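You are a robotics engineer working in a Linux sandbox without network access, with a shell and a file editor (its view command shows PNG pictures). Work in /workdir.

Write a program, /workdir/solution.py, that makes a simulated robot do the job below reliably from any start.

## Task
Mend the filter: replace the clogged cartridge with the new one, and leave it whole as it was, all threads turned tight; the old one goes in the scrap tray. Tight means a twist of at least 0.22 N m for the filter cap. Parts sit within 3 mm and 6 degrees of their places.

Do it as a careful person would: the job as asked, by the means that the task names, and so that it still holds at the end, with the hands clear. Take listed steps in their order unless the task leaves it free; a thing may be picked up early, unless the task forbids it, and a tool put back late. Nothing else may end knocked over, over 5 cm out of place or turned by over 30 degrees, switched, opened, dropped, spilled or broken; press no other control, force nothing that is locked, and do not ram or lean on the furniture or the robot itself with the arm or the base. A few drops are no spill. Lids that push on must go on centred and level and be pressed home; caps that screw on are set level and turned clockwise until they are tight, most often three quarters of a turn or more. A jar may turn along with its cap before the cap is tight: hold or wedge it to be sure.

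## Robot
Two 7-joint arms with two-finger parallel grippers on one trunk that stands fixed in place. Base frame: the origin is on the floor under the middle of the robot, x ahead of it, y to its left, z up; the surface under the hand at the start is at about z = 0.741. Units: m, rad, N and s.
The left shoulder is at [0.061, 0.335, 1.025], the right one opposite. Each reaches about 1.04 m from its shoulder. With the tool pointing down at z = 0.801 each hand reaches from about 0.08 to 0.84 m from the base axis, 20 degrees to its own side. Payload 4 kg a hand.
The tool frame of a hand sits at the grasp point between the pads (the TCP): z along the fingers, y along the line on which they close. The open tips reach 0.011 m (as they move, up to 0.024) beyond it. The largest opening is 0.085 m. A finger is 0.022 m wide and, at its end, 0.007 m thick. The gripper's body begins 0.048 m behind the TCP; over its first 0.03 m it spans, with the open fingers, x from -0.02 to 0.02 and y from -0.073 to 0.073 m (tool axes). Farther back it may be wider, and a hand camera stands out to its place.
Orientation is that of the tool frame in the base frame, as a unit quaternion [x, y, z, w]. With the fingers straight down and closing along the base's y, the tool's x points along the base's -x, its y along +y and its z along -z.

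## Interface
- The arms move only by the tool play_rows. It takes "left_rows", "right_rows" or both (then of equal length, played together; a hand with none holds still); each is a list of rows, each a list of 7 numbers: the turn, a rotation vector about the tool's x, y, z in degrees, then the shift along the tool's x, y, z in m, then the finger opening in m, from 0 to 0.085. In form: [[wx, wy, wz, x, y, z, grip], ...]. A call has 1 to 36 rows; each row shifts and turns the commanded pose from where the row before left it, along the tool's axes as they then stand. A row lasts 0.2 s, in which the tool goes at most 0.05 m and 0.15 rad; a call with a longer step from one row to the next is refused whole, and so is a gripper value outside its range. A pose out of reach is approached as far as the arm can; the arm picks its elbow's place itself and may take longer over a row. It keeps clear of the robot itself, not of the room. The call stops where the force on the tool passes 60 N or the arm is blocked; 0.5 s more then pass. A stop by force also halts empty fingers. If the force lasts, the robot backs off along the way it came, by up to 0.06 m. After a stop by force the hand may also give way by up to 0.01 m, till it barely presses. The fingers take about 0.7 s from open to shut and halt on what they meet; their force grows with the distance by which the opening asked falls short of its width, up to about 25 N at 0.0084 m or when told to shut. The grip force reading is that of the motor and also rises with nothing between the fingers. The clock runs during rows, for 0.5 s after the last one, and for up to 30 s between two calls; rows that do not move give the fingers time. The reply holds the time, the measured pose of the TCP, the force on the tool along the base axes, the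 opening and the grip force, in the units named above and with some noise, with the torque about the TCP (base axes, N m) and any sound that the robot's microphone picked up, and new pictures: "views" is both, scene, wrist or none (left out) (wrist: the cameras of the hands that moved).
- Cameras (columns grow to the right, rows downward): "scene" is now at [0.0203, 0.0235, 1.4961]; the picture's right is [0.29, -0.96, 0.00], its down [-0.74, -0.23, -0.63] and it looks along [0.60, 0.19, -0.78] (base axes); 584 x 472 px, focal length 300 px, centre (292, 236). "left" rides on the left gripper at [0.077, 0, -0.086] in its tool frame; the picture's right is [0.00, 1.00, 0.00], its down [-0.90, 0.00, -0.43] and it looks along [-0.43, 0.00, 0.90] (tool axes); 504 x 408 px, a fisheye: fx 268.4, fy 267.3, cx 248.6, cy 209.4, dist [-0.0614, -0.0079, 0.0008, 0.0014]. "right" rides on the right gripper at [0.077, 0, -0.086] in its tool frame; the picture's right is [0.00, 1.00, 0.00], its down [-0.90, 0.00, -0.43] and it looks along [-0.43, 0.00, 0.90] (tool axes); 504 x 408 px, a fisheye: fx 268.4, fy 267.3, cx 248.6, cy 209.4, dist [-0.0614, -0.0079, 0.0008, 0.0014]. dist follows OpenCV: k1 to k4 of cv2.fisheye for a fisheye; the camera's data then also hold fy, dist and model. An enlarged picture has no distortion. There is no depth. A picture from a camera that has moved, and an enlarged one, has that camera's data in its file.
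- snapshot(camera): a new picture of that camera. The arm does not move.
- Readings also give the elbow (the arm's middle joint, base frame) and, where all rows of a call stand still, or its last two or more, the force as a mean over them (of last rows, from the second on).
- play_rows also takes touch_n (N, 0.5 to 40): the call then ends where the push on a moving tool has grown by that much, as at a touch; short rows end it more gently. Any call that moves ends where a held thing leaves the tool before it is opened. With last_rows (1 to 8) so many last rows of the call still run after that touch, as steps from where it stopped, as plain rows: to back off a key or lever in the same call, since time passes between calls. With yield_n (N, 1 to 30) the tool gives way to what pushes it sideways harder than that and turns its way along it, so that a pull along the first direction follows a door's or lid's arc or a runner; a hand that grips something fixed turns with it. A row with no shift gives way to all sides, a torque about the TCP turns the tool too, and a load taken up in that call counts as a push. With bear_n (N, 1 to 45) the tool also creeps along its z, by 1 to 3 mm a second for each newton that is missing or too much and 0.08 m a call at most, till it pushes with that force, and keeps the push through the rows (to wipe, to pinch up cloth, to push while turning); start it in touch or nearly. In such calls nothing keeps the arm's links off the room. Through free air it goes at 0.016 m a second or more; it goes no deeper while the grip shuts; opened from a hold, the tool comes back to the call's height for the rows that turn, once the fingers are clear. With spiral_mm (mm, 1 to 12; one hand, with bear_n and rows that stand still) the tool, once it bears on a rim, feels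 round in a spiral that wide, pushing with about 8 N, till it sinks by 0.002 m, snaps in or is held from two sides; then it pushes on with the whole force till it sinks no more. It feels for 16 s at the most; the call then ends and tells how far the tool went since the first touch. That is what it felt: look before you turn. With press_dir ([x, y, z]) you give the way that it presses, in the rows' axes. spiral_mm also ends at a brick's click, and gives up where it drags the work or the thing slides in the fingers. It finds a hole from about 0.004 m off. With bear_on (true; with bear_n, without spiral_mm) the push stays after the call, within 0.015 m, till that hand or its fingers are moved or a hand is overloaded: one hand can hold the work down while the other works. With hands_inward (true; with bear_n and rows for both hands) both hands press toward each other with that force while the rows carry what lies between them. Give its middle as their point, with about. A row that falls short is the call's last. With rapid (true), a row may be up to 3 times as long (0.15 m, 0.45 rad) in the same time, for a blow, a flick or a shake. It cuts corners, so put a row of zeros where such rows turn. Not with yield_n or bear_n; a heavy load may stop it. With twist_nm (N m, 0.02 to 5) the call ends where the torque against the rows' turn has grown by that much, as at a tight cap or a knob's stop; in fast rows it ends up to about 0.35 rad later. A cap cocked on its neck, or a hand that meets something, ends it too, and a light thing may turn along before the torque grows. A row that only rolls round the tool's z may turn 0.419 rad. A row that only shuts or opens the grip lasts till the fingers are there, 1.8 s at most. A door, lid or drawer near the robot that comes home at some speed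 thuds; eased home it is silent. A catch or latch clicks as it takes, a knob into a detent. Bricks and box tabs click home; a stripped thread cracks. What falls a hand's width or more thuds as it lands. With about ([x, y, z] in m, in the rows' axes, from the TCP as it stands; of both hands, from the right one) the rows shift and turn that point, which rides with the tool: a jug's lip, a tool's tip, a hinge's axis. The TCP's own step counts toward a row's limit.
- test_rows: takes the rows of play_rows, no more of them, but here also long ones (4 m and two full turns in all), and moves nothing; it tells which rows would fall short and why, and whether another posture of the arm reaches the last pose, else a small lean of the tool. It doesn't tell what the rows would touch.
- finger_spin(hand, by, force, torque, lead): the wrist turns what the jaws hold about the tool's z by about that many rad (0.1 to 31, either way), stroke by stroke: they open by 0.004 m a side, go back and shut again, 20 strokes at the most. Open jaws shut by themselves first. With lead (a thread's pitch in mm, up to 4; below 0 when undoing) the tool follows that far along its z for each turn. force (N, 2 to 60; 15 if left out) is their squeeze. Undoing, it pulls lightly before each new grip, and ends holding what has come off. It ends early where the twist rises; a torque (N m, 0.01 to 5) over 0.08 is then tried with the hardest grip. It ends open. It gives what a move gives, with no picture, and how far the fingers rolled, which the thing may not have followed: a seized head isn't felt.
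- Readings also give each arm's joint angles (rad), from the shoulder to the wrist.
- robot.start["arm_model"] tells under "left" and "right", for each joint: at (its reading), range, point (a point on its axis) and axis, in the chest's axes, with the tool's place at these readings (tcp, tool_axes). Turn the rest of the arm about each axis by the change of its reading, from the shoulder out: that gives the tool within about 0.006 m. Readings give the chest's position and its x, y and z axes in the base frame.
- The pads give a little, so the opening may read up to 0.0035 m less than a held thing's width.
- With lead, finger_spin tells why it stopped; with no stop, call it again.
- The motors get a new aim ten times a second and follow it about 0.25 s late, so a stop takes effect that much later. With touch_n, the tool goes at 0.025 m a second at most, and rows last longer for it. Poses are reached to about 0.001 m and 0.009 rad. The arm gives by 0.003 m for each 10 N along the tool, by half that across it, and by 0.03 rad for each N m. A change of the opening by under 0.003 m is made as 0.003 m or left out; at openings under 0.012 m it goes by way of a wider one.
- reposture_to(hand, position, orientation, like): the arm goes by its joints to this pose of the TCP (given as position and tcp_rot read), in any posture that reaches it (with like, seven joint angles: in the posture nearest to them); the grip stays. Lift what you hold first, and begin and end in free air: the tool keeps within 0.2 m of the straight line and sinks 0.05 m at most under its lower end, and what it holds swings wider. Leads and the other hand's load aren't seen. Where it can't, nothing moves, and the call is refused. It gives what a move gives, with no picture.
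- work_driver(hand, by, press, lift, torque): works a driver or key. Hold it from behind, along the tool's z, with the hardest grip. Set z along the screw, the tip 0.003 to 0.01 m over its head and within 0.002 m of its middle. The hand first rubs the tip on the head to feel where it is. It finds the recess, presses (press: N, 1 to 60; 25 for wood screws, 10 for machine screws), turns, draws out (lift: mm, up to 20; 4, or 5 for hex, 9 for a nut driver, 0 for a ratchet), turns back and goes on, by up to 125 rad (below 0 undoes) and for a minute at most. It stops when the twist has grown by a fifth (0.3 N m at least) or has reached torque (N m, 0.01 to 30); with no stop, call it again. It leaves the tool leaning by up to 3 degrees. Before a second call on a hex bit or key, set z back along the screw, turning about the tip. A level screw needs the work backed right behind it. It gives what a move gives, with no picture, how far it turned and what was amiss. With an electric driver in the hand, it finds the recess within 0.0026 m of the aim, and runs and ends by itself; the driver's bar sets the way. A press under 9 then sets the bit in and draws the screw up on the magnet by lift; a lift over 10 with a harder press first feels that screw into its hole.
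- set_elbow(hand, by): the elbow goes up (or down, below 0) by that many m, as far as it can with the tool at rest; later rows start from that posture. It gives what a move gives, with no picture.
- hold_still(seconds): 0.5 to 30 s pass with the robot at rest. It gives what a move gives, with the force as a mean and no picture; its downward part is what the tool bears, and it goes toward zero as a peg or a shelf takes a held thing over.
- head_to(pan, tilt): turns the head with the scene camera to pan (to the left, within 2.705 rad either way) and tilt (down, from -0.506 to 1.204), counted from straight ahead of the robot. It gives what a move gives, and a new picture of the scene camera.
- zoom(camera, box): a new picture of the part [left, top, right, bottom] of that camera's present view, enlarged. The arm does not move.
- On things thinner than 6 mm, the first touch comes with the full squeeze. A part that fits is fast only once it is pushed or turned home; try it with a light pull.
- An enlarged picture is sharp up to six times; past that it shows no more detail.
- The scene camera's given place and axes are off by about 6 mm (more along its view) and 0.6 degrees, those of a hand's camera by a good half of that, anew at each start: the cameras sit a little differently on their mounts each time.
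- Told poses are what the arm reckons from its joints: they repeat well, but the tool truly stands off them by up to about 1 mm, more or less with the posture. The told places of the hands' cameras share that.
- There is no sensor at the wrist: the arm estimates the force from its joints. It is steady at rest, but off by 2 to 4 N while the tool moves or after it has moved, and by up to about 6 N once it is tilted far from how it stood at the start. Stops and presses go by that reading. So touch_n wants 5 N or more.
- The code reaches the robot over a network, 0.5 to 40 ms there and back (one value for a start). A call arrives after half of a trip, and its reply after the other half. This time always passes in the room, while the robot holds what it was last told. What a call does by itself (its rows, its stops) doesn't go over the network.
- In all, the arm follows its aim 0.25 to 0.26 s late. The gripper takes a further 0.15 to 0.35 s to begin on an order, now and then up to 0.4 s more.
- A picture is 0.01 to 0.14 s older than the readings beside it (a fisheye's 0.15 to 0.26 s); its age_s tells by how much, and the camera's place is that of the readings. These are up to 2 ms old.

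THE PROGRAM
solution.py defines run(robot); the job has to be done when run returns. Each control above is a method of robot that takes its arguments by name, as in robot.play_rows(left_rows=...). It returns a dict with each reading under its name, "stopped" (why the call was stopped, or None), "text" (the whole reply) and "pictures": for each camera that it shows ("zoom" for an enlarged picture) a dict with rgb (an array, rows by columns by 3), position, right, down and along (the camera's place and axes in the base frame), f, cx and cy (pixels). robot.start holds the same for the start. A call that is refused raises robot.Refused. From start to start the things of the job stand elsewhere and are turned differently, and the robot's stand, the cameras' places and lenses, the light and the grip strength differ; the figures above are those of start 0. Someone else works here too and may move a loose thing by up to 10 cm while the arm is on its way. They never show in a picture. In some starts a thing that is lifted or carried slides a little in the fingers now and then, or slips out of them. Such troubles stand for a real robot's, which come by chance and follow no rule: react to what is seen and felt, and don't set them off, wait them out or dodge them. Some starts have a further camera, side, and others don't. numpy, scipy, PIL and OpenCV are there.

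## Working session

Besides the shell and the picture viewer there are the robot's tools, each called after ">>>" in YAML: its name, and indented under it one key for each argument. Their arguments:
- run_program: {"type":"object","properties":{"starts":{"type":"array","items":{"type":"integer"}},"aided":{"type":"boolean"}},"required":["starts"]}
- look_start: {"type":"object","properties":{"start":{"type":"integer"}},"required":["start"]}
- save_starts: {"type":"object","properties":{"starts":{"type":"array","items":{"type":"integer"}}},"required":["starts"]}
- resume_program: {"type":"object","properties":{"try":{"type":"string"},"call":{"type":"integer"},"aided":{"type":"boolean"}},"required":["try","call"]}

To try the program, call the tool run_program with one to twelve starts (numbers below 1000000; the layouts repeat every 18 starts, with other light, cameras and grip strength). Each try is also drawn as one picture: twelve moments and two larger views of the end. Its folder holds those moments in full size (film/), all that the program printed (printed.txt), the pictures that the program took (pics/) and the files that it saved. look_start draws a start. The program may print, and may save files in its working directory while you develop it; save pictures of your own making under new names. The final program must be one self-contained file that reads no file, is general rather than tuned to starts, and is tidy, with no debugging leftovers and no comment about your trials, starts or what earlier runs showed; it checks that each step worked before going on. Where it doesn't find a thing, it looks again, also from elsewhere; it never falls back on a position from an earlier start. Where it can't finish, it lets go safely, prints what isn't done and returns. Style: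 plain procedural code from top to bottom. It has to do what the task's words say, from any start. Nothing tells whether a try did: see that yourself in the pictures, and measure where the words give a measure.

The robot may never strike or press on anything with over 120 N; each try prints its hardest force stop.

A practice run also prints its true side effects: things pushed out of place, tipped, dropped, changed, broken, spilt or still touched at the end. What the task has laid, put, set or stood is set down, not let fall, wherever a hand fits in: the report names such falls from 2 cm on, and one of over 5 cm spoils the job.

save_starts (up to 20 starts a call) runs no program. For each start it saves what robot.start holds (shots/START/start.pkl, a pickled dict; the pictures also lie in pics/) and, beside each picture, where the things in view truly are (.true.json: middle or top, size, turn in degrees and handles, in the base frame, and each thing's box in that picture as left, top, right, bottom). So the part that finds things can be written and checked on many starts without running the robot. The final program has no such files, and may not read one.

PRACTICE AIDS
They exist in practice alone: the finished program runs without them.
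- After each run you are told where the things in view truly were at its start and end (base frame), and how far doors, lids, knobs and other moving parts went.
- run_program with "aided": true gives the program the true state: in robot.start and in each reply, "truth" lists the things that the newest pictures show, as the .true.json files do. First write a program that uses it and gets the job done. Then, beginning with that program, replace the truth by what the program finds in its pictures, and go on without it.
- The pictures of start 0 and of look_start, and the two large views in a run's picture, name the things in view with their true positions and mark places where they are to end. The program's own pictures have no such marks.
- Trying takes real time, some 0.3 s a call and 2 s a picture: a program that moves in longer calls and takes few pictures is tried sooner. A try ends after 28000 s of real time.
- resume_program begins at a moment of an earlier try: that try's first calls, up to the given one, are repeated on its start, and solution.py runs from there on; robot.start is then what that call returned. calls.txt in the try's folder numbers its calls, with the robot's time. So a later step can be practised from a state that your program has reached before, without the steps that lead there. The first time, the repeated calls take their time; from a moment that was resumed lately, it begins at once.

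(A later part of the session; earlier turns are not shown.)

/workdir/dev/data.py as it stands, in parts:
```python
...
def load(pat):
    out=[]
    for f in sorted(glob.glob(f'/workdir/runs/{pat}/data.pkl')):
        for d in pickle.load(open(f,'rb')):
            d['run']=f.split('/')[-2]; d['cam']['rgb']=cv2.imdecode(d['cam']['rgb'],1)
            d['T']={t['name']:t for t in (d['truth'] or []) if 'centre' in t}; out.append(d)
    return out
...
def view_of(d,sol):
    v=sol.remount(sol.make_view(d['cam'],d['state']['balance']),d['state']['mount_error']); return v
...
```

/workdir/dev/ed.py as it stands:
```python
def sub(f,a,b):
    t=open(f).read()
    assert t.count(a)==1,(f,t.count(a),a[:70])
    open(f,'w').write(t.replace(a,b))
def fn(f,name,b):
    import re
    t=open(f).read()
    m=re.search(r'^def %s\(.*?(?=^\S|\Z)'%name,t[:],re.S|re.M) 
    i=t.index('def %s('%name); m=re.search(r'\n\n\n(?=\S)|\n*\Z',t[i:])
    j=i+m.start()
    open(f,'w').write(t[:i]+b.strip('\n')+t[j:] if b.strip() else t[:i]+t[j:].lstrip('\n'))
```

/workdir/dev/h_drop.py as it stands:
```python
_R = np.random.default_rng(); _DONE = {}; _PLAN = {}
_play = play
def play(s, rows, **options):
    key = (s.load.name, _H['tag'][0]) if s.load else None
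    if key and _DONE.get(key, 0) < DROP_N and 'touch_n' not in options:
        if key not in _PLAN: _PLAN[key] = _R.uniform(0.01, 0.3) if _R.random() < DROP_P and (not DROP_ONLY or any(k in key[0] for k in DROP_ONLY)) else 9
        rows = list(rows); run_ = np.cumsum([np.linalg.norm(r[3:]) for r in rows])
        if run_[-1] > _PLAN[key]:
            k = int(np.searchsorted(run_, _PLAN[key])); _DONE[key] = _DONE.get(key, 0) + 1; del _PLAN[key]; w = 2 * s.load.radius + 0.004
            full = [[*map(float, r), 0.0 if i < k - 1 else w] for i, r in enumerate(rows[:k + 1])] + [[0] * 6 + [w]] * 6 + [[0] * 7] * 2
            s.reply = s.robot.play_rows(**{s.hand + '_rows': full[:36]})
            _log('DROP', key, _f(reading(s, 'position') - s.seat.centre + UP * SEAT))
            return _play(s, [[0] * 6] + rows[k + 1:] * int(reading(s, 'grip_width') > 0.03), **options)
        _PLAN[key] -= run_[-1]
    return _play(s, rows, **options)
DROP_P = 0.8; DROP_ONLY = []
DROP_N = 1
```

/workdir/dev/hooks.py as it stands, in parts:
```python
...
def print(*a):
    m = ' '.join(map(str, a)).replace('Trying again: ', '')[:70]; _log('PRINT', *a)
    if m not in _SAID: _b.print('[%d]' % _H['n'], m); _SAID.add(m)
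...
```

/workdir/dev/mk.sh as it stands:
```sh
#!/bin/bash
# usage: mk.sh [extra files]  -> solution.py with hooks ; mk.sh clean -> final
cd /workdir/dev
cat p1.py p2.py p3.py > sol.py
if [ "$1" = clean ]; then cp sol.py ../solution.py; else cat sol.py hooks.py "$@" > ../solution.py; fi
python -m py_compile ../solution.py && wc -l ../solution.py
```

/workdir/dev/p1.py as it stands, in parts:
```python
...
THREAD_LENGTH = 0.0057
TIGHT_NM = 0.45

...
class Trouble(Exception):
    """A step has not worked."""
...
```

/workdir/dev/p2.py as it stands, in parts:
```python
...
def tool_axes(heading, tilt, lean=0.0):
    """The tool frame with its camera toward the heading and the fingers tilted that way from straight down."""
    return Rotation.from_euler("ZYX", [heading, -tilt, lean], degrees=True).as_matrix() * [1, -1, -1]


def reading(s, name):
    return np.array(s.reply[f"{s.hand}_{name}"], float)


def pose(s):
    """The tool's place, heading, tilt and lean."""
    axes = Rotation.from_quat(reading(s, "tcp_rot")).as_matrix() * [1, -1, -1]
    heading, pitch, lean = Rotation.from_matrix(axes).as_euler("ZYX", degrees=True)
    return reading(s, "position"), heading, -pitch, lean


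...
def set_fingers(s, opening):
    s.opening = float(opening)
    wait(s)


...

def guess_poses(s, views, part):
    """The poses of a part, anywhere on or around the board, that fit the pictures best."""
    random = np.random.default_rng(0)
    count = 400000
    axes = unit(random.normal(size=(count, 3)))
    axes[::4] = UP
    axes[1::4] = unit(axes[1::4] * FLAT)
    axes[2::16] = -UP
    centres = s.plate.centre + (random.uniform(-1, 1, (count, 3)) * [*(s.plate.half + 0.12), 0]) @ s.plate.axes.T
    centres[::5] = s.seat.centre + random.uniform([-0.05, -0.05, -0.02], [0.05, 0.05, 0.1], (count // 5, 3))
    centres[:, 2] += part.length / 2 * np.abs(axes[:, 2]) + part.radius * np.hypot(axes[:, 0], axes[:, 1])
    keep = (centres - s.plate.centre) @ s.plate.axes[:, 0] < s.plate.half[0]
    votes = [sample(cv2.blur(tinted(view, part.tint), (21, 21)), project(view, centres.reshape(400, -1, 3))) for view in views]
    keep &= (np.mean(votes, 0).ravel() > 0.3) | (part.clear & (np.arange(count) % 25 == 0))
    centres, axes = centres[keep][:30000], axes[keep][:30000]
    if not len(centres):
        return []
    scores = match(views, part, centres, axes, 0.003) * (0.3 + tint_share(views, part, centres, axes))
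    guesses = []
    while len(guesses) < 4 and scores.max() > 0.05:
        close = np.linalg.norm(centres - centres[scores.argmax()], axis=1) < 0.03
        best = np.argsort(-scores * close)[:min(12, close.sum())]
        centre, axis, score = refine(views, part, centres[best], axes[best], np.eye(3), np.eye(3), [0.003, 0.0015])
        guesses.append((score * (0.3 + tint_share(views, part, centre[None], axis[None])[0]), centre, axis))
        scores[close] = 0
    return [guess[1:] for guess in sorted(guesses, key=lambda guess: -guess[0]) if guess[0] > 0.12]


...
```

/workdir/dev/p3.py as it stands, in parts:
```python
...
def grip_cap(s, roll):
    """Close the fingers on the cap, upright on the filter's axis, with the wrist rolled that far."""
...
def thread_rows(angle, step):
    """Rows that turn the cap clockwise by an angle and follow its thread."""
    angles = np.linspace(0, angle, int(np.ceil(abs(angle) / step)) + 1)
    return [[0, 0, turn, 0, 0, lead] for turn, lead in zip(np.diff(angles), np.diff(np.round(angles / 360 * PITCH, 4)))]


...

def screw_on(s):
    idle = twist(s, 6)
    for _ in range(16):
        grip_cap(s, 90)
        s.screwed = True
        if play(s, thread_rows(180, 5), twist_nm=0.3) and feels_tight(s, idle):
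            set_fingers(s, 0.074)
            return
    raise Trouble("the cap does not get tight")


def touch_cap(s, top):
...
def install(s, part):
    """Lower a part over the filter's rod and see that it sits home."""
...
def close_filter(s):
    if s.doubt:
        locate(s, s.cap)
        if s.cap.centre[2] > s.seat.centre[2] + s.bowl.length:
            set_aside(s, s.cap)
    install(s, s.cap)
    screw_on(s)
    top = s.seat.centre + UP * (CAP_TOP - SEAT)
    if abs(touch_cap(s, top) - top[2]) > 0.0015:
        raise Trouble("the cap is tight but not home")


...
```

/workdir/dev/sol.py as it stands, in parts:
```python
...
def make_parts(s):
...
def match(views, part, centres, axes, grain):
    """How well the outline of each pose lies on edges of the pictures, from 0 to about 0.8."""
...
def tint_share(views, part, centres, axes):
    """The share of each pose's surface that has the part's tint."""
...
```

```bash
cd /workdir; f=runs/015_start5/log.txt; n=$(grep -n "> feels_tight" $f | tail -1 | cut -d: -f1); sed -n "$((n-9)),$((n+72))p" $f | grep "#" | sed 's/^ *//' | awk '{print $1,$2,$3,$4,$5,$7,$8,$9,$11,$13,$14}' | tr -d '[],' | paste - - | cut -c1-170
```

```text
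#345 t538.1 0.514 -0.1132 0.8951 0.2 -0.6 0.4 -0.08 0.0741 	#346 t538.8 0.5123 -0.114 0.896 -0.2 0.0 0.5 0.12 0.0741 
#347 t540.8 0.5137 -0.1127 0.897 2.4 1.7 0.9 0.08 0.0573 	#348 t549.3 0.5136 -0.1137 0.8963 2.2 -1.1 1.5 0.05 0.0568 
#349 t550.6 0.5125 -0.1137 0.8951 -0.8 -1.2 -0.6 0.14 0.0741 	#350 t554.2 0.5127 -0.1137 0.8956 -0.4 -0.5 -0.5 0.05 0.0741 
#351 t554.9 0.5135 -0.1136 0.8955 -0.7 -0.5 -0.4 0.18 0.0741 	#352 t556.9 0.5138 -0.1135 0.8959 1.9 -0.3 -0.4 0.14 0.0573 
#353 t564.0 0.513 -0.113 0.8953 0.0 1.9 2.0 -0.55 0.0568 STOP	#354 t564.7 0.5131 -0.1131 0.8953 0.4 -1.0 1.1 0.7 0.0568 
#355 t565.5 0.5134 -0.1135 0.8953 2.1 1.3 0.7 0.4 0.0568 	#356 t566.2 0.5134 -0.1139 0.8952 1.1 -1.2 0.9 0.12 0.0568 
#357 t566.9 0.5133 -0.1139 0.8952 2.6 1.0 0.8 0.1 0.0568 	#358 t567.6 0.5131 -0.1137 0.8951 -0.3 -2.6 0.1 0.63 0.0568 
#359 t568.3 0.5128 -0.1131 0.8951 -1.6 -3.6 2.1 0.09 0.0568 	#360 t569.0 0.5128 -0.1131 0.8951 -1.2 -1.1 1.0 0.21 0.0568 
#361 t569.7 0.5128 -0.1132 0.8951 0.5 1.9 1.3 0.2 0.0568 	#362 t570.4 0.5128 -0.1132 0.8951 1.1 0.5 0.3 0.43 0.0568 
#363 t571.1 0.5129 -0.1133 0.895 -0.8 -1.5 0.8 0.36 0.0568 	#364 t571.8 0.513 -0.1134 0.895 1.6 0.6 0.3 0.11 0.0568 
#365 t572.5 0.513 -0.1133 0.895 0.8 -1.2 3.1 -0.05 0.0568 	#366 t573.2 0.5129 -0.1133 0.895 -0.4 -1.2 0.0 0.45 0.0568 
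#367 t574.0 0.5129 -0.1133 0.895 -3.0 -3.4 3.3 0.24 0.0568 	#368 t574.7 0.5129 -0.1133 0.895 -1.2 -1.2 3.1 -0.04 0.0568 
#369 t575.4 0.5129 -0.1133 0.895 -0.7 1.1 1.0 0.09 0.0568 	#370 t576.1 0.5129 -0.1133 0.895 -0.7 0.0 0.4 0.74 0.0568 
#371 t576.8 0.5131 -0.1135 0.8949 -2.4 -2.8 2.6 0.19 0.0568 	#372 t577.5 0.5131 -0.1135 0.8949 1.2 1.2 0.3 0.17 0.0568 
#373 t578.2 0.5131 -0.1134 0.8949 -1.1 -2.9 2.0 0.19 0.0568 	#374 t578.9 0.5131 -0.1135 0.8949 -1.4 -0.5 0.0 0.19 0.0568 
#375 t579.6 0.513 -0.1134 0.8949 -1.5 -1.7 0.8 -0.11 0.0568 	#376 t580.3 0.513 -0.1134 0.8949 -2.1 -2.3 0.1 -0.13 0.0568 
#377 t581.0 0.513 -0.1134 0.8949 -2.0 -2.3 0.1 -0.13 0.0568 	#378 t581.7 0.513 -0.1134 0.8949 -0.9 -1.3 0.3 0.72 0.0568 
#379 t582.4 0.5129 -0.1134 0.8949 0.5 0.7 0.3 0.45 0.0568 	#380 t583.1 0.513 -0.1135 0.8949 0.6 1.6 0.4 0.01 0.0568 
#381 t583.9 0.5131 -0.1135 0.8949 -1.3 -2.2 2.7 0.23 0.0568 	#382 t584.6 0.5127 -0.1132 0.8948 -1.1 -1.3 1.0 0.58 0.0568 
#383 t585.3 0.5127 -0.1133 0.8948 -0.8 0.3 0.0 0.46 0.0568 	#384 t586.0 0.5127 -0.1132 0.8948 -1.0 1.6 0.2 0.15 0.0568 
#385 t586.7 0.5128 -0.1132 0.8948 -2.4 -0.4 1.3 -0.07 0.0568 	#386 t587.4 0.5128 -0.1134 0.8948 1.3 1.9 -0.1 0.02 0.0568 
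#387 t588.1 0.513 -0.1135 0.8948 -1.2 -1.6 0.8 0.02 0.0568 	#388 t588.8 0.5129 -0.1134 0.8948 -2.1 -2.4 0.1 -0.13 0.0568 
#389 t589.5 0.5127 -0.1132 0.8948 0.4 0.9 -1.5 -0.22 0.0568 	#390 t590.2 0.5123 -0.1126 0.8949 -2.9 -1.4 -0.8 0.65 0.0568 
#391 t591.0 0.5122 -0.1124 0.8948 -2.9 -1.1 -1.5 0.51 0.0568 	#392 t591.7 0.5122 -0.1124 0.8948 -3.1 -1.4 -1.3 0.4 0.0568 
#393 t592.4 0.5123 -0.1124 0.8948 -3.4 -1.5 -1.4 0.49 0.0568 	#394 t593.7 0.5133 -0.1132 0.8961 -0.2 -0.3 -0.8 -0.09 0.0747 
#395 t594.6 0.5127 -0.1134 0.9259 1.0 0.0 -0.6 0.02 0.0747 	#396 t596.3 0.5127 -0.1133 0.9257 1.0 0.0 -0.6 0.01 0.0 
#397 t598.0 0.5132 -0.1134 0.9168 2.0 -0.1 0.7 0.14 0.0 STOP	#398 t598.7 0.5132 -0.1134 0.9168 1.4 -0.5 3.9 0.15 0.0 
#399 t599.4 0.5131 -0.1134 0.9168 1.7 0.1 0.4 0.14 0.0 	#400 t600.1 0.5127 -0.1135 0.9253 1.8 -0.3 -0.2 0.0 0.0 
```

```bash
cd /workdir/dev; cat > sc2.py <<'E'
import sys,glob,re
for r in sorted(glob.glob('/workdir/runs/%s*'%sys.argv[1])):
    on=False;prev=None;k=0;w=0
    for l in open(r+'/log.txt'):
        l=l.strip()
        if l.startswith('> screw_on'): k=0
        if l.startswith('> feels_tight'): on=True; out=[]; first=prev
        if l.startswith('#'):
            prev=round(float(re.search(r'Tz ([-\d.]+)',l)[1])*100); w2=float(re.search(r' w ([\d.]+)',l)[1]); k+= w>0.07 and w2<0.06; w=w2
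            if on: out.append(prev)
        if l.startswith('< feels_tight'):
            on=False; print(r.split('/')[-1].replace('start',''),'k%d'%k,first,':',' '.join(','.join(map(str,out[i:i+4])) for i in range(0,len(out),4)),l.split()[3][0])
E
python sc2.py 01[4-7] | sort -k2
```

```text
017_43 k1 -6 : -2,-1,-3,-2 10,10,9,8 -8,-8,-8,-7 8,7,8,6 5,5,5,6 1,11,10,10 -5,-6,-6,-6 5,4,3,4 7,6,5,6 -5,-6,-7,-6 F
017_16 k1 14 : 21,22,21,22 16,15,16,14 14,15,16,14 18,18,18,16 27,26,27,26 T
017_0 k10 -20 : 42,33,-15,-24 46,-4,7,4 70,75,38,68 T
017_25 k10 -43 : 14,17,18,31 60,59,42,26 T
014_20 k10 -47 : 60,65,58,59 84,78,83,77 T
017_43 k11 -33 : 69,68,68,58 T
017_16 k2 19 : 19,18,17,18 -2,-4,-3,-5 -4,-5,-5,-4 -11,-11,-12,-12 -13,-13,-12,-12 -7,-9,-6,-8 -9,-8,-7,-8 1,-1,0,-1 5,5,3,6 15,12,12,12 F
017_16 k3 -2 : 8,9,8,8 2,2,2,2 -4,-5,-8,-6 -2,-3,-2,-4 0,1,1,0 8,8,7,8 5,5,4,4 5,5,5,4 7,7,5,7 19,19,19,18 F
017_25 k3 -7 : 6,5,5,5 4,4,3,4 -10,-9,-10,-10 -11,-11,-11,-11 -6,-7,-7,-7 -7,-8,-8,-8 11,11,11,11 2,1,1,1 1,1,1,1 -2,-3,-3,-3 F
017_25 k4 -11 : -3,-4,-4,-4 -1,-1,-1,-1 -5,-5,-4,-4 17,16,17,17 20,16,16,16 -1,-1,0,0 1,0,0,1 -10,-5,-5,-5 2,1,2,2 -3,-4,-4,-4 F
017_0 k4 1 : 17,16,16,16 10,10,9,9 9,8,8,8 -3,-3,-3,-3 -7,-9,-9,-10 -2,-2,-2,-3 4,3,3,3 -6,-7,-7,-7 -8,-9,-9,-9 -8,-9,-9,-9 F
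017_43 k5 1 : 0,-1,-1,-1 4,3,3,3 2,1,2,1 -18,-19,-20,-20 11,12,11,10 3,2,2,2 -1,-1,0,0 4,2,3,3 -1,-4,-4,-4 -6,-6,-6,-6 F
015_5 k5 14 : 6,6,5,5 12,12,11,11 -3,-4,-4,-3 12,10,10,10 12,12,11,11 17,16,16,16 13,13,13,12 14,12,12,13 11,11,11,10 7,6,6,5 F
017_43 k6 -12 : -11,-13,-13,-14 2,2,1,1 -3,-4,-4,-5 3,4,3,3 3,2,1,1 3,3,3,4 -2,-3,-4,-3 -7,-9,-8,-8 -16,-18,-18,-17 -18,-18,-19,-18 F
015_7 k6 12 : 16,17,17,17 -5,-5,-5,-1 -5,-5,2,2 9,4,4,10 14,7,15,8 4,11,10,4 4,3,9,8 4,2,2,2 2,-11,-5,-2 7,20,11,13 F
017_15 k6 15 : 17,18,16,17 22,23,23,23 10,10,9,11 7,6,6,6 14,14,12,14 8,6,9,2 2,-5,-5,-3 5,3,11,9 8,2,9,9 19,16,11,11 F
017_3 k7 -9 : -7,2,4,-3 -15,-17,-10,-13 -8,1,7,9 3,-2,-5,-1 -6,-5,-6,-14 -19,-27,-25,-26 -19,-16,-9,-12 -14,-6,-7,-3 -9,-14,-7,-5 -5,-2,-6,-7 F
017_16 k7 16 : 6,2,3,-1 -13,-16,-16,-12 -19,-20,-20,-22 -13,-13,-16,-18 -16,-18,-19,-21 -20,-20,-20,-21 -11,-7,-9,-9 5,5,3,3 12,10,10,11 8,4,6,6 F
017_0 k8 4 : 9,10,7,6 -5,-8,-8,-8 -9,-8,-7,-6 -12,-9,-11,-9 -3,-6,-6,-6 -18,-15,-16,-15 8,6,6,5 2,2,1,3 0,2,1,0 -2,-1,-2,-4 F
015_7 k9 -13 : 34,33,20,24 28,20,13,14 39,36,34,26 41,37,32,34 45,44,39,25 27,24,21,25 41,29,21,42 63,60,63,58 T
017_3 k9 -16 : 18,18,9,1 21,9,23,17 21,27,13,14 32,23,23,31 50,41,36,47 46,55,37,34 78,75,71,59 T
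017_8 k9 -17 : 43,37,25,38 51,55,52,21 60,71,49,65 T
016_13 k9 -22 : 49,37,37,29 44,59,41,33 73,44,48,52 85,67,83,38 T
014_20 k9 -27 : 62,49,61,57 64,65,37,56 56,46,46,32 51,52,48,33 39,37,28,35 41,39,41,41 40,46,28,41 41,36,49,27 47,43,38,39 53,51,50,52 F
017_15 k9 -33 : 62,60,64,55 T
016_6 k9 -40 : -8,-14,-8,-9 21,15,9,15 22,19,18,19 34,23,22,18 40,37,27,29 T
017_61 k9 -53 : 52,45,49,51 T
015_5 k9 -55 : 70,40,12,10 63,9,21,20 43,36,11,-5 45,24,-4,9 74,19,17,19 19,-11,-13,-13 72,45,1,23 58,46,15,-7 2,2,-13,-22 65,51,40,49 T
017_4 k9 -59 : 21,28,56,59 79,73,72,83 T
017_9 k9 -59 : 56,13,45,24 64,47,74,70 T
017_17 k9 -66 : 55,63,40,38 86,68,72,55 T
017_2 k9 -67 : 43,30,38,25 T
017_16 k9 -8 : 67,65,55,59 T
014_23 k9 -9 : 34,3,56,-1 9,45,53,36 62,55,56,51 T
```

```bash
cd /workdir/dev; python - <<'E'
from ed import *
fn('p3.py','twist','')
fn('p3.py','feels_tight','''
def feels_tight(s):
    """Turn on in small steps; tell whether the twist gets far above tight, or stays above it as the pads slip."""
    twists = []
    for _ in range(14):
        play(s, thread_rows(2, 2))
        twists.append(reading(s, "torque")[2])
        if sum(twists[-2:]) / 2 > 2 * TIGHT_NM or sum(twists[-7:]) / 7 > 1.4 * TIGHT_NM:
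            return True
    return False
''')
fn('p3.py','screw_on','''
def screw_on(s):
    """Turn the cap clockwise, half a turn at a time, until it is tight."""
    for _ in range(16):
        grip_cap(s, 90)
        growth = max(1.5 * TIGHT_NM - reading(s, "torque")[2], 0.1)
        if play(s, thread_rows(180, 5), twist_nm=float(growth)) and feels_tight(s):
            set_fingers(s, 0.074)
            return
    raise Trouble("the cap does not get tight")
''')
sub('p3.py','''    install(s, s.cap)
    screw_on(s)''','''    install(s, s.cap)
    s.screwed = True
    screw_on(s)''')
sub('p1.py','TIGHT_NM = 0.45','TIGHT_NM = 0.22')
E
sed -i 's/out\[i:i+4\])) for i in range(0,len(out),4)/out[i:i+1])) for i in range(0,len(out),1)/' sc2.py
cat > h_x.py <<'E'
DROP_P = 0.8; DROP_ONLY = ['bowl', 'cartridge']; DROP_N = 2
_let = let_go
def let_go(s):
    if s.load is s.bowl and np.linalg.norm((reading(s, 'position') - s.seat.centre)[:2]) < 0.02:
        a = _R.uniform(0, 6.28); play(s, [[0, 0, 0, *(np.array([np.cos(a), np.sin(a), 0]) * 0.003 @ tool_axes(*pose(s)[1:]))]])
    _let(s)
E
./mk.sh h_drop.py h_x.py
```

```text
1120 ../solution.py
```

>>> run_program:
  starts: [6,4,8,9,2,13]
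  aided: true

```text
start 6: the program ran to its end; ended at 968 s after 596 calls; force stops 0; side effects: filter bowl was dropped, not set down; filter clogged was dropped, not set down; picture: runs/018_start6/film.png
truly, at the start (base frame, m): new cartridge middle [0.732, 0.158, 0.796], turned 126.0 degrees; filter bowl middle [0.673, -0.006, 0.84], turned -101.0 degrees; filter cap middle [0.673, -0.006, 0.89], turned -101.0 degrees; clogged cartridge middle [0.673, -0.006, 0.836], turned -101.0 degrees; scrap tray top [0.633, -0.159, 0.762], turned -101.0 degrees
truly, at the end (base frame, m): new cartridge middle [0.674, -0.006, 0.836], turned -132.0 degrees; filter bowl middle [0.674, -0.005, 0.84], turned -102.0 degrees; filter cap middle [0.674, -0.006, 0.89], turned 154.0 degrees; clogged cartridge middle [0.636, -0.16, 0.8], turned 66.0 degrees; scrap tray top [0.633, -0.159, 0.762], turned -101.0 degrees; filter body middle [0.674, -0.006, 0.825], turned -101.0 degrees
[108] the bowl slipped out of the fingers
[130] the arm did not get to its place
[184] the clogged cartridge slipped out of the fingers
[299] the new cartridge slipped out of the fingers
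[365] the hand met something on its way to the new cartridge
[429] the hand finds no way to handle the new cartridge
[594] The filter is mended.
calls 596 time 968.5 hand left cpu 28

start 4: the program ran to its end; ended at 546 s after 401 calls; force stops 0; side effects: filter clogged was dropped, not set down; picture: runs/018_start4/film.png
truly, at the start (base frame, m): new cartridge middle [0.66, -0.117, 0.795], turned 79.0 degrees; filter bowl middle [0.557, -0.153, 0.839], turned -105.0 degrees; filter cap middle [0.557, -0.153, 0.889], turned -105.0 degrees; clogged cartridge middle [0.557, -0.153, 0.835], turned -105.0 degrees; scrap tray top [0.508, -0.303, 0.761], turned -105.0 degrees; scrap tray middle [0.508, -0.303, 0.772], turned -105.0 degrees; green coupling middle [0.694, 0.14, 0.765], turned -139.0 degrees; filter body middle [0.557, -0.153, 0.824], turned -105.0 degrees; filter work board middle [0.615, -0.168, 0.752], turned -105.0 degrees; orange coupling middle [0.785, 0.116, 0.765], turned -135.0 degrees; blue coupling middle [0.755, 0.186, 0.765], turned -107.0 degrees; filter leaflet middle [0.778, -0.21, 0.889], turned -105.0 degrees
truly, at the end (base frame, m): new cartridge middle [0.659, -0.116, 0.795], turned 79.0 degrees; filter bowl middle [0.465, -0.055, 0.799], turned -119.0 degrees; filter cap middle [0.43, -0.158, 0.77], turned -174.0 degrees; clogged cartridge middle [0.452, -0.201, 0.776], turned -73.0 degrees; scrap tray top [0.512, -0.291, 0.761], turned -104.0 degrees; filter body middle [0.557, -0.153, 0.824], turned -105.0 degrees; scrap tray middle [0.512, -0.291, 0.772], turned -104.0 degrees; filter work board middle [0.615, -0.168, 0.752], turned -105.0 degrees; filter leaflet middle [0.778, -0.21,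 0.889], turned -105.0 degrees
[109] the bowl slipped out of the fingers
[179] the clogged cartridge slipped out of the fingers
[210] the hand met something on its way to the clogged cartridge
[398] Stopped because the hand met something on its way to the clogged cartr
calls 401 time 546.4 hand right cpu 23

start 8: the program ran to its end; ended at 608 s after 433 calls; force stops 0; side effects: filter clogged was dropped, not set down; picture: runs/018_start8/film.png
truly, at the start (base frame, m): new cartridge middle [0.479, 0.139, 0.788], turned -103.0 degrees; filter bowl middle [0.434, -0.049, 0.832], turned -88.0 degrees; filter cap middle [0.434, -0.049, 0.882], turned -88.0 degrees; clogged cartridge middle [0.434, -0.049, 0.828], turned -88.0 degrees; scrap tray top [0.431, -0.207, 0.754], turned -88.0 degrees; filter body middle [0.434, -0.049, 0.818], turned -88.0 degrees; green coupling middle [0.48, 0.271, 0.758], turned -122.0 degrees; filter leaflet middle [0.663, -0.039, 0.883], turned -88.0 degrees; filter work board middle [0.494, -0.046, 0.746], turned -88.0 degrees; orange coupling middle [0.574, 0.275, 0.758], turned -118.0 degrees; blue coupling middle [0.525, 0.333, 0.758], turned -90.0 degrees; scrap tray middle [0.431, -0.207, 0.765], turned -88.0 degrees; pink coupling middle [0.619, 0.337, 0.758], turned -90.0 degrees; inlet block middle [0.738, 0.319, 0.789], turned -88.0 degrees
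truly, at the end (base frame, m): new cartridge middle [0.479, 0.139, 0.788], turned -103.0 degrees; filter bowl middle [0.321, 0.024, 0.792], turned -175.0 degrees; filter cap middle [0.314, -0.087, 0.763], turned -171.0 degrees; clogged cartridge middle [0.374, -0.139, 0.77], turned -81.0 degrees; scrap tray top [0.431, -0.207, 0.754], turned -87.0 degrees; scrap tray middle [0.431, -0.207, 0.765], turned -87.0 degrees; green tube middle [0.472, 0.483, 0.754]; filter body middle [0.434, -0.049, 0.818], turned -88.0 degrees; blue coupling middle [0.525, 0.333, 0.758], turned -90.0 degrees; orange tube middle [0.566, 0.487, 0.754]; green coupling middle [0.463, 0.696, 0.758], turned -86.0 degrees; green coupling middle [0.48, 0.271, 0.758], turned -122.0 degrees; filter leaflet middle [0.676, -0.028, 0.883], turned -85.0 degrees; filter work board middle [0.494, -0.046, 0.746], turned -88.0 degrees; orange coupling middle [0.556, 0.7, 0.758], turned -87.0 degrees; orange coupling middle [0.574, 0.275, 0.758], turned -118.0 degrees
[112] the bowl slipped out of the fingers
[165] the clogged cartridge slipped out of the fingers
[262] the hand met something on its way to the clogged cartridge
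[430] Stopped because the hand met something on its way to the clogged cartr
calls 433 time 607.9 hand right cpu 29

start 9: the program ran to its end; ended at 757 s after 464 calls; force stops 0; side effects: none; picture: runs/018_start9/film.png
truly, at the start (base frame, m): new cartridge middle [0.726, 0.171, 0.784], turned 66.0 degrees; filter bowl middle [0.64, 0.019, 0.828], turned -95.0 degrees; filter cap middle [0.64, 0.019, 0.878], turned -95.0 degrees; clogged cartridge middle [0.64, 0.019, 0.824], turned -95.0 degrees; scrap tray top [0.616, -0.138, 0.75], turned -95.0 degrees; scrap tray middle [0.616, -0.138, 0.761], turned -95.0 degrees
truly, at the end (base frame, m): new cartridge middle [0.639, 0.019, 0.824], turned 121.0 degrees; filter bowl middle [0.64, 0.018, 0.828], turned -71.0 degrees; filter cap middle [0.639, 0.019, 0.878], turned 165.0 degrees; clogged cartridge middle [0.617, -0.137, 0.788], turned -129.0 degrees; scrap tray top [0.616, -0.137, 0.75], turned -95.0 degrees; filter body middle [0.639, 0.019, 0.813], turned -95.0 degrees; scrap tray middle [0.616, -0.137, 0.761], turned -95.0 degrees
[109] the bowl slipped out of the fingers
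[132] the arm did not get to its place
[185] the clogged cartridge slipped out of the fingers
[249] the new cartridge slipped out of the fingers
[462] The filter is mended.
calls 464 time 756.8 hand left cpu 17

start 2: the program ran to its end; ended at 590 s after 389 calls; force stops 0; side effects: filter clogged was dropped, not set down; picture: runs/018_start2/film.png
truly, at the start (base frame, m): new cartridge middle [0.415, 0.283, 0.789], turned 57.0 degrees; filter bowl middle [0.494, 0.106, 0.833], turned -80.0 degrees; filter cap middle [0.494, 0.106, 0.882], turned -80.0 degrees; clogged cartridge middle [0.494, 0.106, 0.829], turned -80.0 degrees; scrap tray top [0.511, -0.052, 0.755], turned -80.0 degrees; scrap tray middle [0.511, -0.052, 0.766], turned -80.0 degrees; filter body middle [0.494, 0.106, 0.818], turned -80.0 degrees; green coupling middle [0.499, 0.429, 0.759], turned -115.0 degrees; filter work board middle [0.554, 0.116, 0.746], turned -80.0 degrees
truly, at the end (base frame, m): new cartridge middle [0.416, 0.283, 0.789], turned 57.0 degrees; filter bowl middle [0.381, 0.05, 0.793], turned -101.0 degrees; filter cap middle [0.372, 0.167, 0.763], turned -20.0 degrees; clogged cartridge middle [0.428, 0.059, 0.77], turned 2.0 degrees; scrap tray top [0.511, -0.053, 0.755], turned -79.0 degrees; filter body middle [0.494, 0.105, 0.818], turned -79.0 degrees; scrap tray middle [0.511, -0.053, 0.766], turned -79.0 degrees; filter work board middle [0.554, 0.116, 0.746], turned -80.0 degrees; filter leaflet middle [0.72, 0.144, 0.883], turned -80.0 degrees
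[118] the bowl slipped out of the fingers
[169] the arm did not get to its place
[214] the clogged cartridge slipped out of the fingers
[242] the hand met something on its way to the clogged cartridge
[386] Stopped because the hand met something on its way to the clogged cartr
calls 389 time 590.1 hand left cpu 26

start 13: the program ran to its end; ended at 651 s after 405 calls; force stops 0; side effects: none; picture: runs/018_start13/film.png
truly, at the start (base frame, m): new cartridge middle [0.523, 0.125, 0.789], turned -112.0 degrees; filter bowl middle [0.642, -0.002, 0.833], turned -86.0 degrees; filter cap middle [0.642, -0.002, 0.883], turned -86.0 degrees; clogged cartridge middle [0.642, -0.002, 0.829], turned -86.0 degrees; scrap tray top [0.642, -0.16, 0.755], turned -86.0 degrees; filter body middle [0.642, -0.002, 0.818], turned -86.0 degrees; green coupling middle [0.68, 0.319, 0.759], turned -121.0 degrees; filter work board middle [0.702, 0.002, 0.746], turned -86.0 degrees; scrap tray middle [0.642, -0.16, 0.766], turned -86.0 degrees
truly, at the end (base frame, m): new cartridge middle [0.642, -0.002, 0.829], turned -117.0 degrees; filter bowl middle [0.641, -0.001, 0.833], turned -107.0 degrees; filter cap middle [0.642, -0.002, 0.883], turned 160.0 degrees; clogged cartridge middle [0.643, -0.16, 0.793], turned -96.0 degrees; scrap tray top [0.642, -0.16, 0.755], turned -86.0 degrees; filter body middle [0.642, -0.002, 0.818], turned -87.0 degrees
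[112] the bowl slipped out of the fingers
[403] The filter is mended.
calls 405 time 651.0 hand left cpu 16
```

```bash
cd /workdir/dev; python ev.py 018 | grep -v "is mended\|slipped"; python sc2.py 018
```

```text
== 018_start13
  #111 DROP [0.0499, 0.1335, 0.2204]
      #137 bowl rel [50, 134, 42] t0 err [0, -1, -1] t180 sc 0.48
  #222 DROP [0.0502, 0.1327, 0.1391]
      #252 bowl rel [50, 134, 42] t0 err [0, -1, 0] t180 sc 0.49
  #264 DROP [0.0498, 0.1341, 0.2267]
      #293 bowl rel [49, 136, 42] t0 err [0, -1, 0] t180 sc 0.48
== 018_start2
  #117 DROP [-0.1142, -0.0484, 0.2211]
      #140 bowl rel [-186, -11, 28] t90 err [1, 0, 0] t91 sc 0.43
  #147 DROP [-0.1769, -0.0234, 0.1694]
  #169 the arm did not get to its place
      #186 bowl rel [-197, -23, 27] t90 err [1, 0, 0] t90 sc 0.42
  #213 DROP [-0.0124, -0.0369, 0.2387]
      #236 old rel [-67, -46, 19] t90 err [1, -1, 1] t90 sc 0.57
  #242 the hand met something on its way to the clogged cartridge
      #254 old rel [-67, -46, 19] t90 err [2, -1, 1] t90 sc 0.56
  #260 the hand met something on its way to the clogged cartridge
      #272 old rel [-67, -46, 19] t90 err [2, -1, 1] t90 sc 0.58
  #278 the hand met something on its way to the clogged cartridge
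      #290 old rel [-67, -46, 19] t90 err [2, -1, 1] t90 sc 0.59
  #296 the hand met something on its way to the clogged cartridge
      #308 old rel [-67, -46, 19] t90 err [2, -1, 1] t90 sc 0.58
  #314 the hand met something on its way to the clogged cartridge
      #326 old rel [-67, -46, 19] t90 err [2, -1, 1] t89 sc 0.59
  #332 the hand met something on its way to the clogged cartridge
      #344 old rel [-66, -46, 19] t90 err [1, -1, 1] t89 sc 0.59
  #350 the hand met something on its way to the clogged cartridge
      #362 old rel [-66, -46, 19] t90 err [1, -1, 1] t90 sc 0.58
  #368 the hand met something on its way to the clogged cartridge
      #380 old rel [-66, -46, 19] t90 err [2, -1, 1] t90 sc 0.55
  #386 Stopped because the hand met something on its way to the clogged cartridge. Not done: put 
== 018_start4
  #108 DROP [-0.0002, 0.0009, 0.1967]
  #125 DROP [-0.0512, 0.056, 0.2411]
      #151 bowl rel [-97, 50, 28] t90 err [1, 0, 1] t90 sc 0.45
  #178 DROP [-0.0349, -0.0453, 0.2382]
      #204 old rel [-60, -136, 24] t90 err [1, 1, 0] t91 sc 0.54
  #210 the hand met something on its way to the clogged cartridge
      #225 old rel [-60, -135, 24] t90 err [1, 1, 1] t91 sc 0.55
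  #231 the hand met something on its way to the clogged cartridge
      #246 old rel [-59, -133, 24] t90 err [1, 1, 0] t89 sc 0.53
  #252 the hand met something on its way to the clogged cartridge
      #267 old rel [-58, -132, 24] t90 err [1, 1, 0] t91 sc 0.54
  #276 DROP [-0.028, -0.0463, 0.2332]
      #302 old rel [-105, -48, 19] t90 err [1, 0, 1] t89 sc 0.63
  #310 the hand met something on its way to the clogged cartridge
      #325 old rel [-105, -48, 19] t90 err [1, 0, 0] t90 sc 0.62
  #334 the hand met something on its way to the clogged cartridge
      #349 old rel [-105, -48, 19] t90 err [1, 0, 1] t89 sc 0.63
  #355 the hand met something on its way to the clogged cartridge
      #370 old rel [-105, -48, 19] t90 err [1, 0, 0] t90 sc 0.64
  #376 the hand met something on its way to the clogged cartridge
      #391 old rel [-105, -48, 19] t90 err [1, 0, 1] t91 sc 0.64
  #398 Stopped because the hand met something on its way to the clogged cartridge. Not done: put 
== 018_start6
  #107 DROP [-0.0002, 0.0003, 0.2408]
  #124 DROP [-0.017, -0.0004, 0.2412]
  #130 the arm did not get to its place
      #151 bowl rel [1, 0, 82] t0 err [0, -1, 0] t1 sc 0.36
  #183 DROP [-0.0906, -0.1089, 0.2492]
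      #206 old rel [-209, -137, 20] t90 err [0, -1, 0] t91 sc 0.54
  #215 DROP [-0.1865, -0.0748, 0.2334]
      #238 old rel [-199, -85, 20] t90 err [1, 0, 0] t90 sc 0.56
  #298 DROP [0.0448, 0.1274, 0.233]
      #324 new rel [50, 210, 19] t91 err [1, 0, 0] t91 sc 0.52
  #333 DROP [0.0245, 0.1706, 0.2324]
      #359 new rel [58, 265, 11] t90 err [1, -1, 0] t90 sc 0.56
  #365 the hand met something on its way to the new cartridge
      #380 new rel [58, 265, 11] t90 err [1, 0, -1] t90 sc 0.55
  #386 the arm did not get to its place
      #402 new rel [58, 265, 11] t90 err [1, -1, 1] t90 sc 0.54
  #429 the hand finds no way to handle the new cartridge
  #479 DROP [-0.0002, 0.0007, 0.2414]
== 018_start8
  #108 DROP [-0.0001, -0.0005, 0.122]
  #111 DROP [-0.1138, 0.0717, 0.2403]
      #137 bowl rel [-153, 122, 28] t90 err [1, 1, 0] t90 sc 0.38
  #164 DROP [-0.0534, -0.1415, 0.2467]
      #190 old rel [-60, -90, 19] t90 err [-120, 318, -18] t92 sc 0.22
      #202 old rel [-60, -90, 19] t90 err [-5, 341, -10] t84 sc 0.21
      #214 old rel [-60, -90, 19] t90 err [-59, 345, -26] t86 sc 0.18
      #226 old rel [-60, -90, 19] t90 err [-59, 341, -10] t105 sc 0.20
      #244 old rel [-60, -90, 19] t90 err [-58, 345, -24] t87 sc 0.20
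      #256 old rel [-60, -90, 19] t90 err [204, -163, -30] t96 sc 0.25
  #262 the hand met something on its way to the clogged cartridge
      #277 old rel [-60, -90, 19] t90 err [204, -163, -32] t82 sc 0.26
  #283 the hand met something on its way to the clogged cartridge
      #298 old rel [-60, -90, 19] t90 err [204, -164, -30] t88 sc 0.26
  #304 the hand met something on its way to the clogged cartridge
      #319 old rel [-60, -90, 19] t90 err [204, -164, -31] t92 sc 0.26
  #325 the hand met something on its way to the clogged cartridge
      #340 old rel [-60, -90, 19] t90 err [205, -163, -30] t82 sc 0.25
  #346 the hand met something on its way to the clogged cartridge
      #361 old rel [-60, -90, 19] t90 err [204, -164, -27] t98 sc 0.26
  #367 the hand met something on its way to the clogged cartridge
      #382 old rel [-60, -90, 19] t90 err [204, -163, -30] t98 sc 0.28
  #388 the hand met something on its way to the clogged cartridge
      #403 old rel [-60, -90, 19] t90 err [205, -163, -30] t97 sc 0.25
  #409 the hand met something on its way to the clogged cartridge
      #424 old rel [-60, -90, 19] t90 err [204, -163, -30] t98 sc 0.26
  #430 Stopped because the hand met something on its way to the clogged cartridge. Not done: put 
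== 018_start9
  #108 DROP [-0.0005, 0.0002, 0.1517]
  #126 DROP [-0.0187, -0.0033, 0.241]
  #132 the arm did not get to its place
  #137 the arm did not get to its place
      #159 bowl rel [-20, 0, 131] t32 err [0, 1, -1] t32 sc 0.33
  #184 DROP [0.001, 0.0, 0.2181]
  #199 DROP [-0.0, -0.0001, 0.1605]
  #248 DROP [0.0769, 0.135, 0.2328]
      #274 new rel [72, 136, 38] t0 err [0, 0, 0] t0 sc 0.64
  #288 DROP [0.0639, 0.1218, 0.2325]
      #314 new rel [72, 58, 20] t90 err [0, 0, 0] t90 sc 0.54
  #364 DROP [-0.1239, -0.0211, 0.0829]
018_13 k9 -41 : 56 84 T
018_6 k9 -57 : 38 95 T
018_9 k9 -16 : 51 76 T
```

```bash
cd /workdir; f=runs/018_start6/log.txt; awk '/#12[3-9] |#13[0-3] /' $f | sed 's/^ *//' | cut -c1-150; grep -E "TRUE|< lower|heard|DROP" $f | sed 's/^ *//' | cut -c1-130 | sed -n '3,42p'
```

```text
#124 t215.3 [0.6559, -0.0068, 0.9999] F [0.5, 0.4, -0.7] Tz -0.11 w 0.0  
#125 t216.0 [0.6559, -0.0068, 1.0] F [0.6, 0.4, -0.8] Tz -0.12 w 0.0  
#126 t218.2 [0.6559, -0.0068, 0.9999] F [0.5, 0.4, -0.8] Tz -0.1 w 0.0  
#127 t219.9 [0.6559, -0.0068, 0.9999] F [0.6, 0.4, -0.8] Tz -0.12 w 0.0751  
#128 t222.0 [0.4254, 0.1233, 1.0757] F [0.4, -1.0, -0.6] Tz -0.11 w 0.0751  
#129 t224.2 [0.6739, -0.0088, 0.9405] F [-1.3, 1.2, 4.0] Tz -0.23 w 0.0853  
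#130 t225.0 [0.6735, -0.0087, 0.9397] F [-0.7, -2.4, 9.9] Tz -0.13 w 0.0855  
#131 t227.1 [0.6734, -0.0086, 0.9394] F [-0.6, -2.3, 9.4] Tz -0.13 w 0.0855  
#132 t228.0 [0.6734, -0.0085, 0.9393] F [-0.5, -2.3, 9.3] Tz -0.14 w 0.0855  
#133 t230.1 [0.4278, 0.1273, 1.0754] F [1.5, 2.3, -0.2] Tz -0.12 w 0.0853  
< lower = -0.005031
< lower = 0.0005
TRUE cap[0.583, 0.096, 0.771] t0 y174
DROP ('bowl', 'set_aside:bowl') [-0.0002, 0.0003, 0.2408]
TRUE bowl[0.674, -0.005, 0.84] t0 y-90 old[0.674, -0.006, 0.836] t0 y-100
DROP ('bowl', 'set_aside:bowl') [-0.017, -0.0004, 0.2412]
TRUE bowl[0.657, -0.011, 0.887] t29 y-94 old[0.674, -0.005, 0.836] t1 y-107
TRUE bowl[0.674, -0.006, 0.84] t0 y-103 old[0.673, -0.005, 0.836] t0 y-107
< lower = -0.0005632
TRUE bowl[0.551, -0.01, 0.8] t0 y-109
#183 t295.1 [0.5823, -0.1153, 1.0079] F [1.5, 2.2, -1.0] Tz -0.24 w 0.0  >> ['heard: thud']
DROP ('clogged cartridge', 'scrap:clogged') [-0.0906, -0.1089, 0.2492]
TRUE old[0.464, -0.142, 0.778] t90 y37 body[0.673, -0.005, 0.825] t0 y-101
#215 t340.2 [0.4864, -0.0812, 0.9921] F [0.6, 0.0, -0.5] Tz -0.25 w 0.0  >> ['heard: thud']
DROP ('clogged cartridge', 'scrap:clogged') [-0.1865, -0.0748, 0.2334]
TRUE old[0.474, -0.09, 0.778] t90 y-156
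< lower = -0.0008734
TRUE old[0.654, 0.152, 0.796] t180 y75
TRUE old[0.594, -0.119, 0.985] t180 y52 body[0.673, -0.006, 0.825] t0 y-101
< lower = -0.0005284
TRUE old[0.636, -0.16, 0.8] t180 y66
#298 t462.3 [0.7187, 0.1212, 0.9917] F [0.3, 3.0, -1.0] Tz -0.33 w 0.0  >> ['heard: thud']
DROP ('new cartridge', 'install:new') [0.0448, 0.1274, 0.233]
TRUE new[0.723, 0.204, 0.777] t91 y-28
#333 t513.8 [0.698, 0.1644, 0.9911] F [0.2, 3.0, -0.9] Tz -0.22 w 0.0  >> ['heard: thud, thud']
DROP ('new cartridge', 'install:new') [0.0245, 0.1706, 0.2324]
TRUE new[0.731, 0.259, 0.769] t90 y-14
< lower = -3.991e-05
TRUE new[0.684, 0.147, 0.796] t0 y-75
< lower = 0.0001314
TRUE new[0.683, 0.148, 0.796] t0 y-105
< lower = -0.000741
TRUE new[0.674, -0.006, 0.836] t0 y-133
DROP ('bowl', 'install:bowl') [-0.0002, 0.0007, 0.2414]
TRUE bowl[0.673, -0.006, 0.84] t0 y-101
< lower = -0.0007324
TRUE bowl[0.674, -0.005, 0.84] t0 y-101
< lower = 0.0008315
TRUE cap[0.673, -0.006, 0.896] t0 y169
< lower = -0.0002
```

```bash
cd /workdir/dev; python - <<'E'
from ed import *
sub('p2.py','''def guess_poses(s, views, part):
    """The poses of a part, anywhere on or around the board, that fit the pictures best."""
    random = np.random.default_rng(0)
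    count = 400000''','''def guess_poses(s, views, part, margin=0.0):
    """The poses of a part, on the board or within a margin of it, that fit the pictures best."""
    random, count = s.random, 400000''')
sub('p2.py','[*(s.plate.half + 0.12), 0]','[*(s.plate.half + margin), 0]')
E
./mk.sh; cat > t13.py <<'E'
from data import *
import sol,sys,time
from types import SimpleNamespace as NS
D=load(sys.argv[1])
print([ (t['name'],t['size']) for t in D[30]['truth'] if 'body' in t['name'] or 'tray' in t['name']])
UP=sol.UP; groups=[]; cur=[]
for i,d in enumerate(D):
    nxt=D[i+1] if i+1<len(D) else None
    wide=d['kind'] in('left','right') and not (nxt and nxt['kind']=='zoom') and d['tag'].split('/')[-1].startswith('locate:')
    if wide and (not cur or cur[-1]['tag']==d['tag']):
        cur.append(d)
        if len(cur)==3: groups.append(cur); cur=[]
    else: cur=[]
N={'cap':('filter cap','cap'),'bowl':('filter bowl','bowl'),'clogged':('clogged cartridge','old'),'new':('new cartridge','new')}
for g in groups:
    st=g[0]['state']; s=NS(**st); sol.make_parts(s); s.seat=st['seat']; s.random=np.random.default_rng()
    views=[view_of(d,sol) for d in g]; name,key=N[g[0]['tag'].split(':')[-1]]; t=[d['T'][name] for d in g if name in d['T']]
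    if not t or t[0]['centre'][2]<0.5: continue
    part=getattr(s,key); out=[]
    for m in (0.0,0.15):
        gs=sol.guess_poses(s,views,part,m)
        out.append(' '.join('%d(%.2f,%.1f)'%(np.linalg.norm(c-t[0]['centre'])*1000,sol.match(views,part,c[None],a[None],0.0015)[0],sol.tint_share(views,part,c[None],a[None])[0]) for c,a in gs[:2]))
    print(g[0]['run'].replace('start',''),g[0]['n'],key,((t[0]['centre']-s.seat.centre)[:2]*1000).round(),t[0]['tilt'],' || '.join(out))
E
python t13.py '018*'
```

```text
1096 ../solution.py
[('scrap tray', [0.094, 0.114]), ('filter body', [0.14, 0.1, 0.135]), ('scrap tray', [0.1, 0.12, 0.03])]
018_13 122 bowl [ 51. 134.] 0 2(0.46,0.7) 19(0.27,0.6) || 2(0.46,0.8) 41(0.30,0.5)
018_13 237 bowl [ 50. 134.] 0 1(0.47,0.8) 14(0.26,0.6) || 2(0.47,0.8) 39(0.33,0.5)
018_13 278 bowl [ 49. 136.] 0 0(0.48,0.8) 25(0.22,0.7) || 1(0.48,0.8) 28(0.26,0.4)
018_2 128 bowl [-187.  -11.] 90 3(0.30,0.5) 24(0.20,0.4) || 3(0.30,0.6) 27(0.20,0.4)
018_2 159 bowl [-198.  -23.] 90 2(0.29,0.4) 29(0.18,0.6) || 2(0.29,0.5) 33(0.19,0.6)
018_2 174 bowl [-198.  -23.] 90 2(0.28,0.5) 24(0.20,0.4) || 3(0.28,0.4)
018_2 224 old [-68. -46.] 90 3(0.56,0.9) 8(0.32,0.7) || 3(0.56,0.9) 226(0.34,0.9)
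018_4 136 bowl [-97.  50.] 90 2(0.46,1.0) 38(0.22,0.8) || 3(0.45,1.0) 44(0.16,0.5)
018_4 189 old [ -60. -136.] 90 2(0.45,0.8) 4(0.34,0.8) || 405(0.34,0.8) 410(0.31,0.9)
018_4 287 old [-105.  -48.] 90 2(0.58,0.9) 8(0.54,0.9) || 1(0.59,1.0) 319(0.33,0.9)
018_6 139 bowl [1. 0.] 0  || 27(0.26,0.2)
018_6 194 old [-209. -136.] 90 6(0.50,0.9) 7(0.48,0.9) || 5(0.48,0.9) 461(0.31,0.9)
018_6 226 old [-199.  -84.] 90 3(0.48,0.9) 384(0.24,1.0) || 4(0.49,0.9) 409(0.32,0.8)
018_6 312 new [ 49. 210.] 91 2(0.52,1.0) 226(0.24,0.7) || 2(0.52,1.0) 624(0.24,1.0)
018_6 347 new [ 57. 265.] 90 23(0.36,0.8) 331(0.27,0.7) || 3(0.54,1.0) 3(0.52,1.0)
018_8 122 bowl [-153.  122.] 90 4(0.38,0.9) 27(0.23,0.4) || 4(0.39,0.9) 24(0.23,0.5)
018_8 175 old [-60. -90.] 90 4(0.51,0.9) 6(0.46,0.9) || 236(0.37,0.9) 349(0.36,0.8)
018_8 229 old [-60. -90.] 90 6(0.41,0.6) 324(0.21,0.8) || 247(0.29,0.9) 338(0.28,0.9)
018_9 147 bowl [-19.  -0.] 32 5(0.24,0.2) || 1(0.29,0.2)
018_9 262 new [ 73. 136.] 0 5(0.56,0.6) 134(0.27,0.6) || 3(0.57,0.6) 569(0.23,1.0)
018_9 302 new [73. 58.] 90 2(0.55,0.9) 7(0.35,0.8) || 1(0.55,0.9) 537(0.23,1.0)
```

```bash
cd /workdir; for f in runs/018_start2/log.txt runs/018_start6/log.txt; do grep -B7 "> calm_down the arm" $f | sed 's/^ *//' | cut -c1-200 | tail -8; done
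```

```text
< guess_poses = (([0.2994, 0.0803, 0.7792],[0.5677, -0.8231, 0.0148]),([0.3182, 0.0754, 0.7999],[0.0487, -0.1715, -0.984]),([0.2936, 0.0512, 0.7587],[-0.7705, -0.5942, -0.2308]))
> inspect_all_round bowl [0.2994, 0.0803, 0.7792] [0.5677, -0.8231, 0.0148]
#164 t268.7 [0.3216, 0.1151, 0.9333] F [-0.5, 0.4, 0.1] Tz -0.18 w 0.0853  
#165 t269.6 [0.3219, 0.1149, 0.9329] F [-0.6, 0.4, 0.0] Tz -0.17 w 0.0853  
#167 t272.1 [0.2362, 0.1679, 0.9323] F [-0.6, -0.7, 0.4] Tz 0.03 w 0.0853  
#168 t272.9 [0.2337, 0.1695, 0.932] F [-1.0, 0.3, 0.1] Tz -0.05 w 0.0853  
#169 t273.7 [0.2326, 0.1705, 0.933] F [-0.4, -0.3, 0.8] Tz -0.14 w 0.0853  
> calm_down the arm did not get to its pla
< locate = None new cartridge[0.732, 0.2586, 0.7684][-0.25, -0.97, 0.0]
> choose new cartridge ((20,[0.7287, 0.2459, 0.7739],-104.3,-35),(42.5,[0.7291,
< choose = ([0.7287, 0.2459, 0.7739],-104.3,-35) new cartridge[0.732, 0.2586, 0.7684][-0.25, -0.97, 0.0]
#383 t592.0 [0.7286, 0.2456, 0.9392] F [-0.9, 1.5, -0.2] Tz -0.31 w 0.0601  
#384 t593.8 [0.729, 0.2457, 0.8285] F [-0.5, 3.1, 1.0] Tz -0.08 w 0.0601  
#385 t596.5 [0.7299, 0.2458, 0.7792] F [-1.8, 2.9, 6.1] Tz -0.18 w 0.0603  
#386 t597.4 [0.7311, 0.2454, 0.7785] F [-1.4, 1.4, 11.6] Tz -0.35 w 0.0611  
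> calm_down the arm did not get to its pla
```

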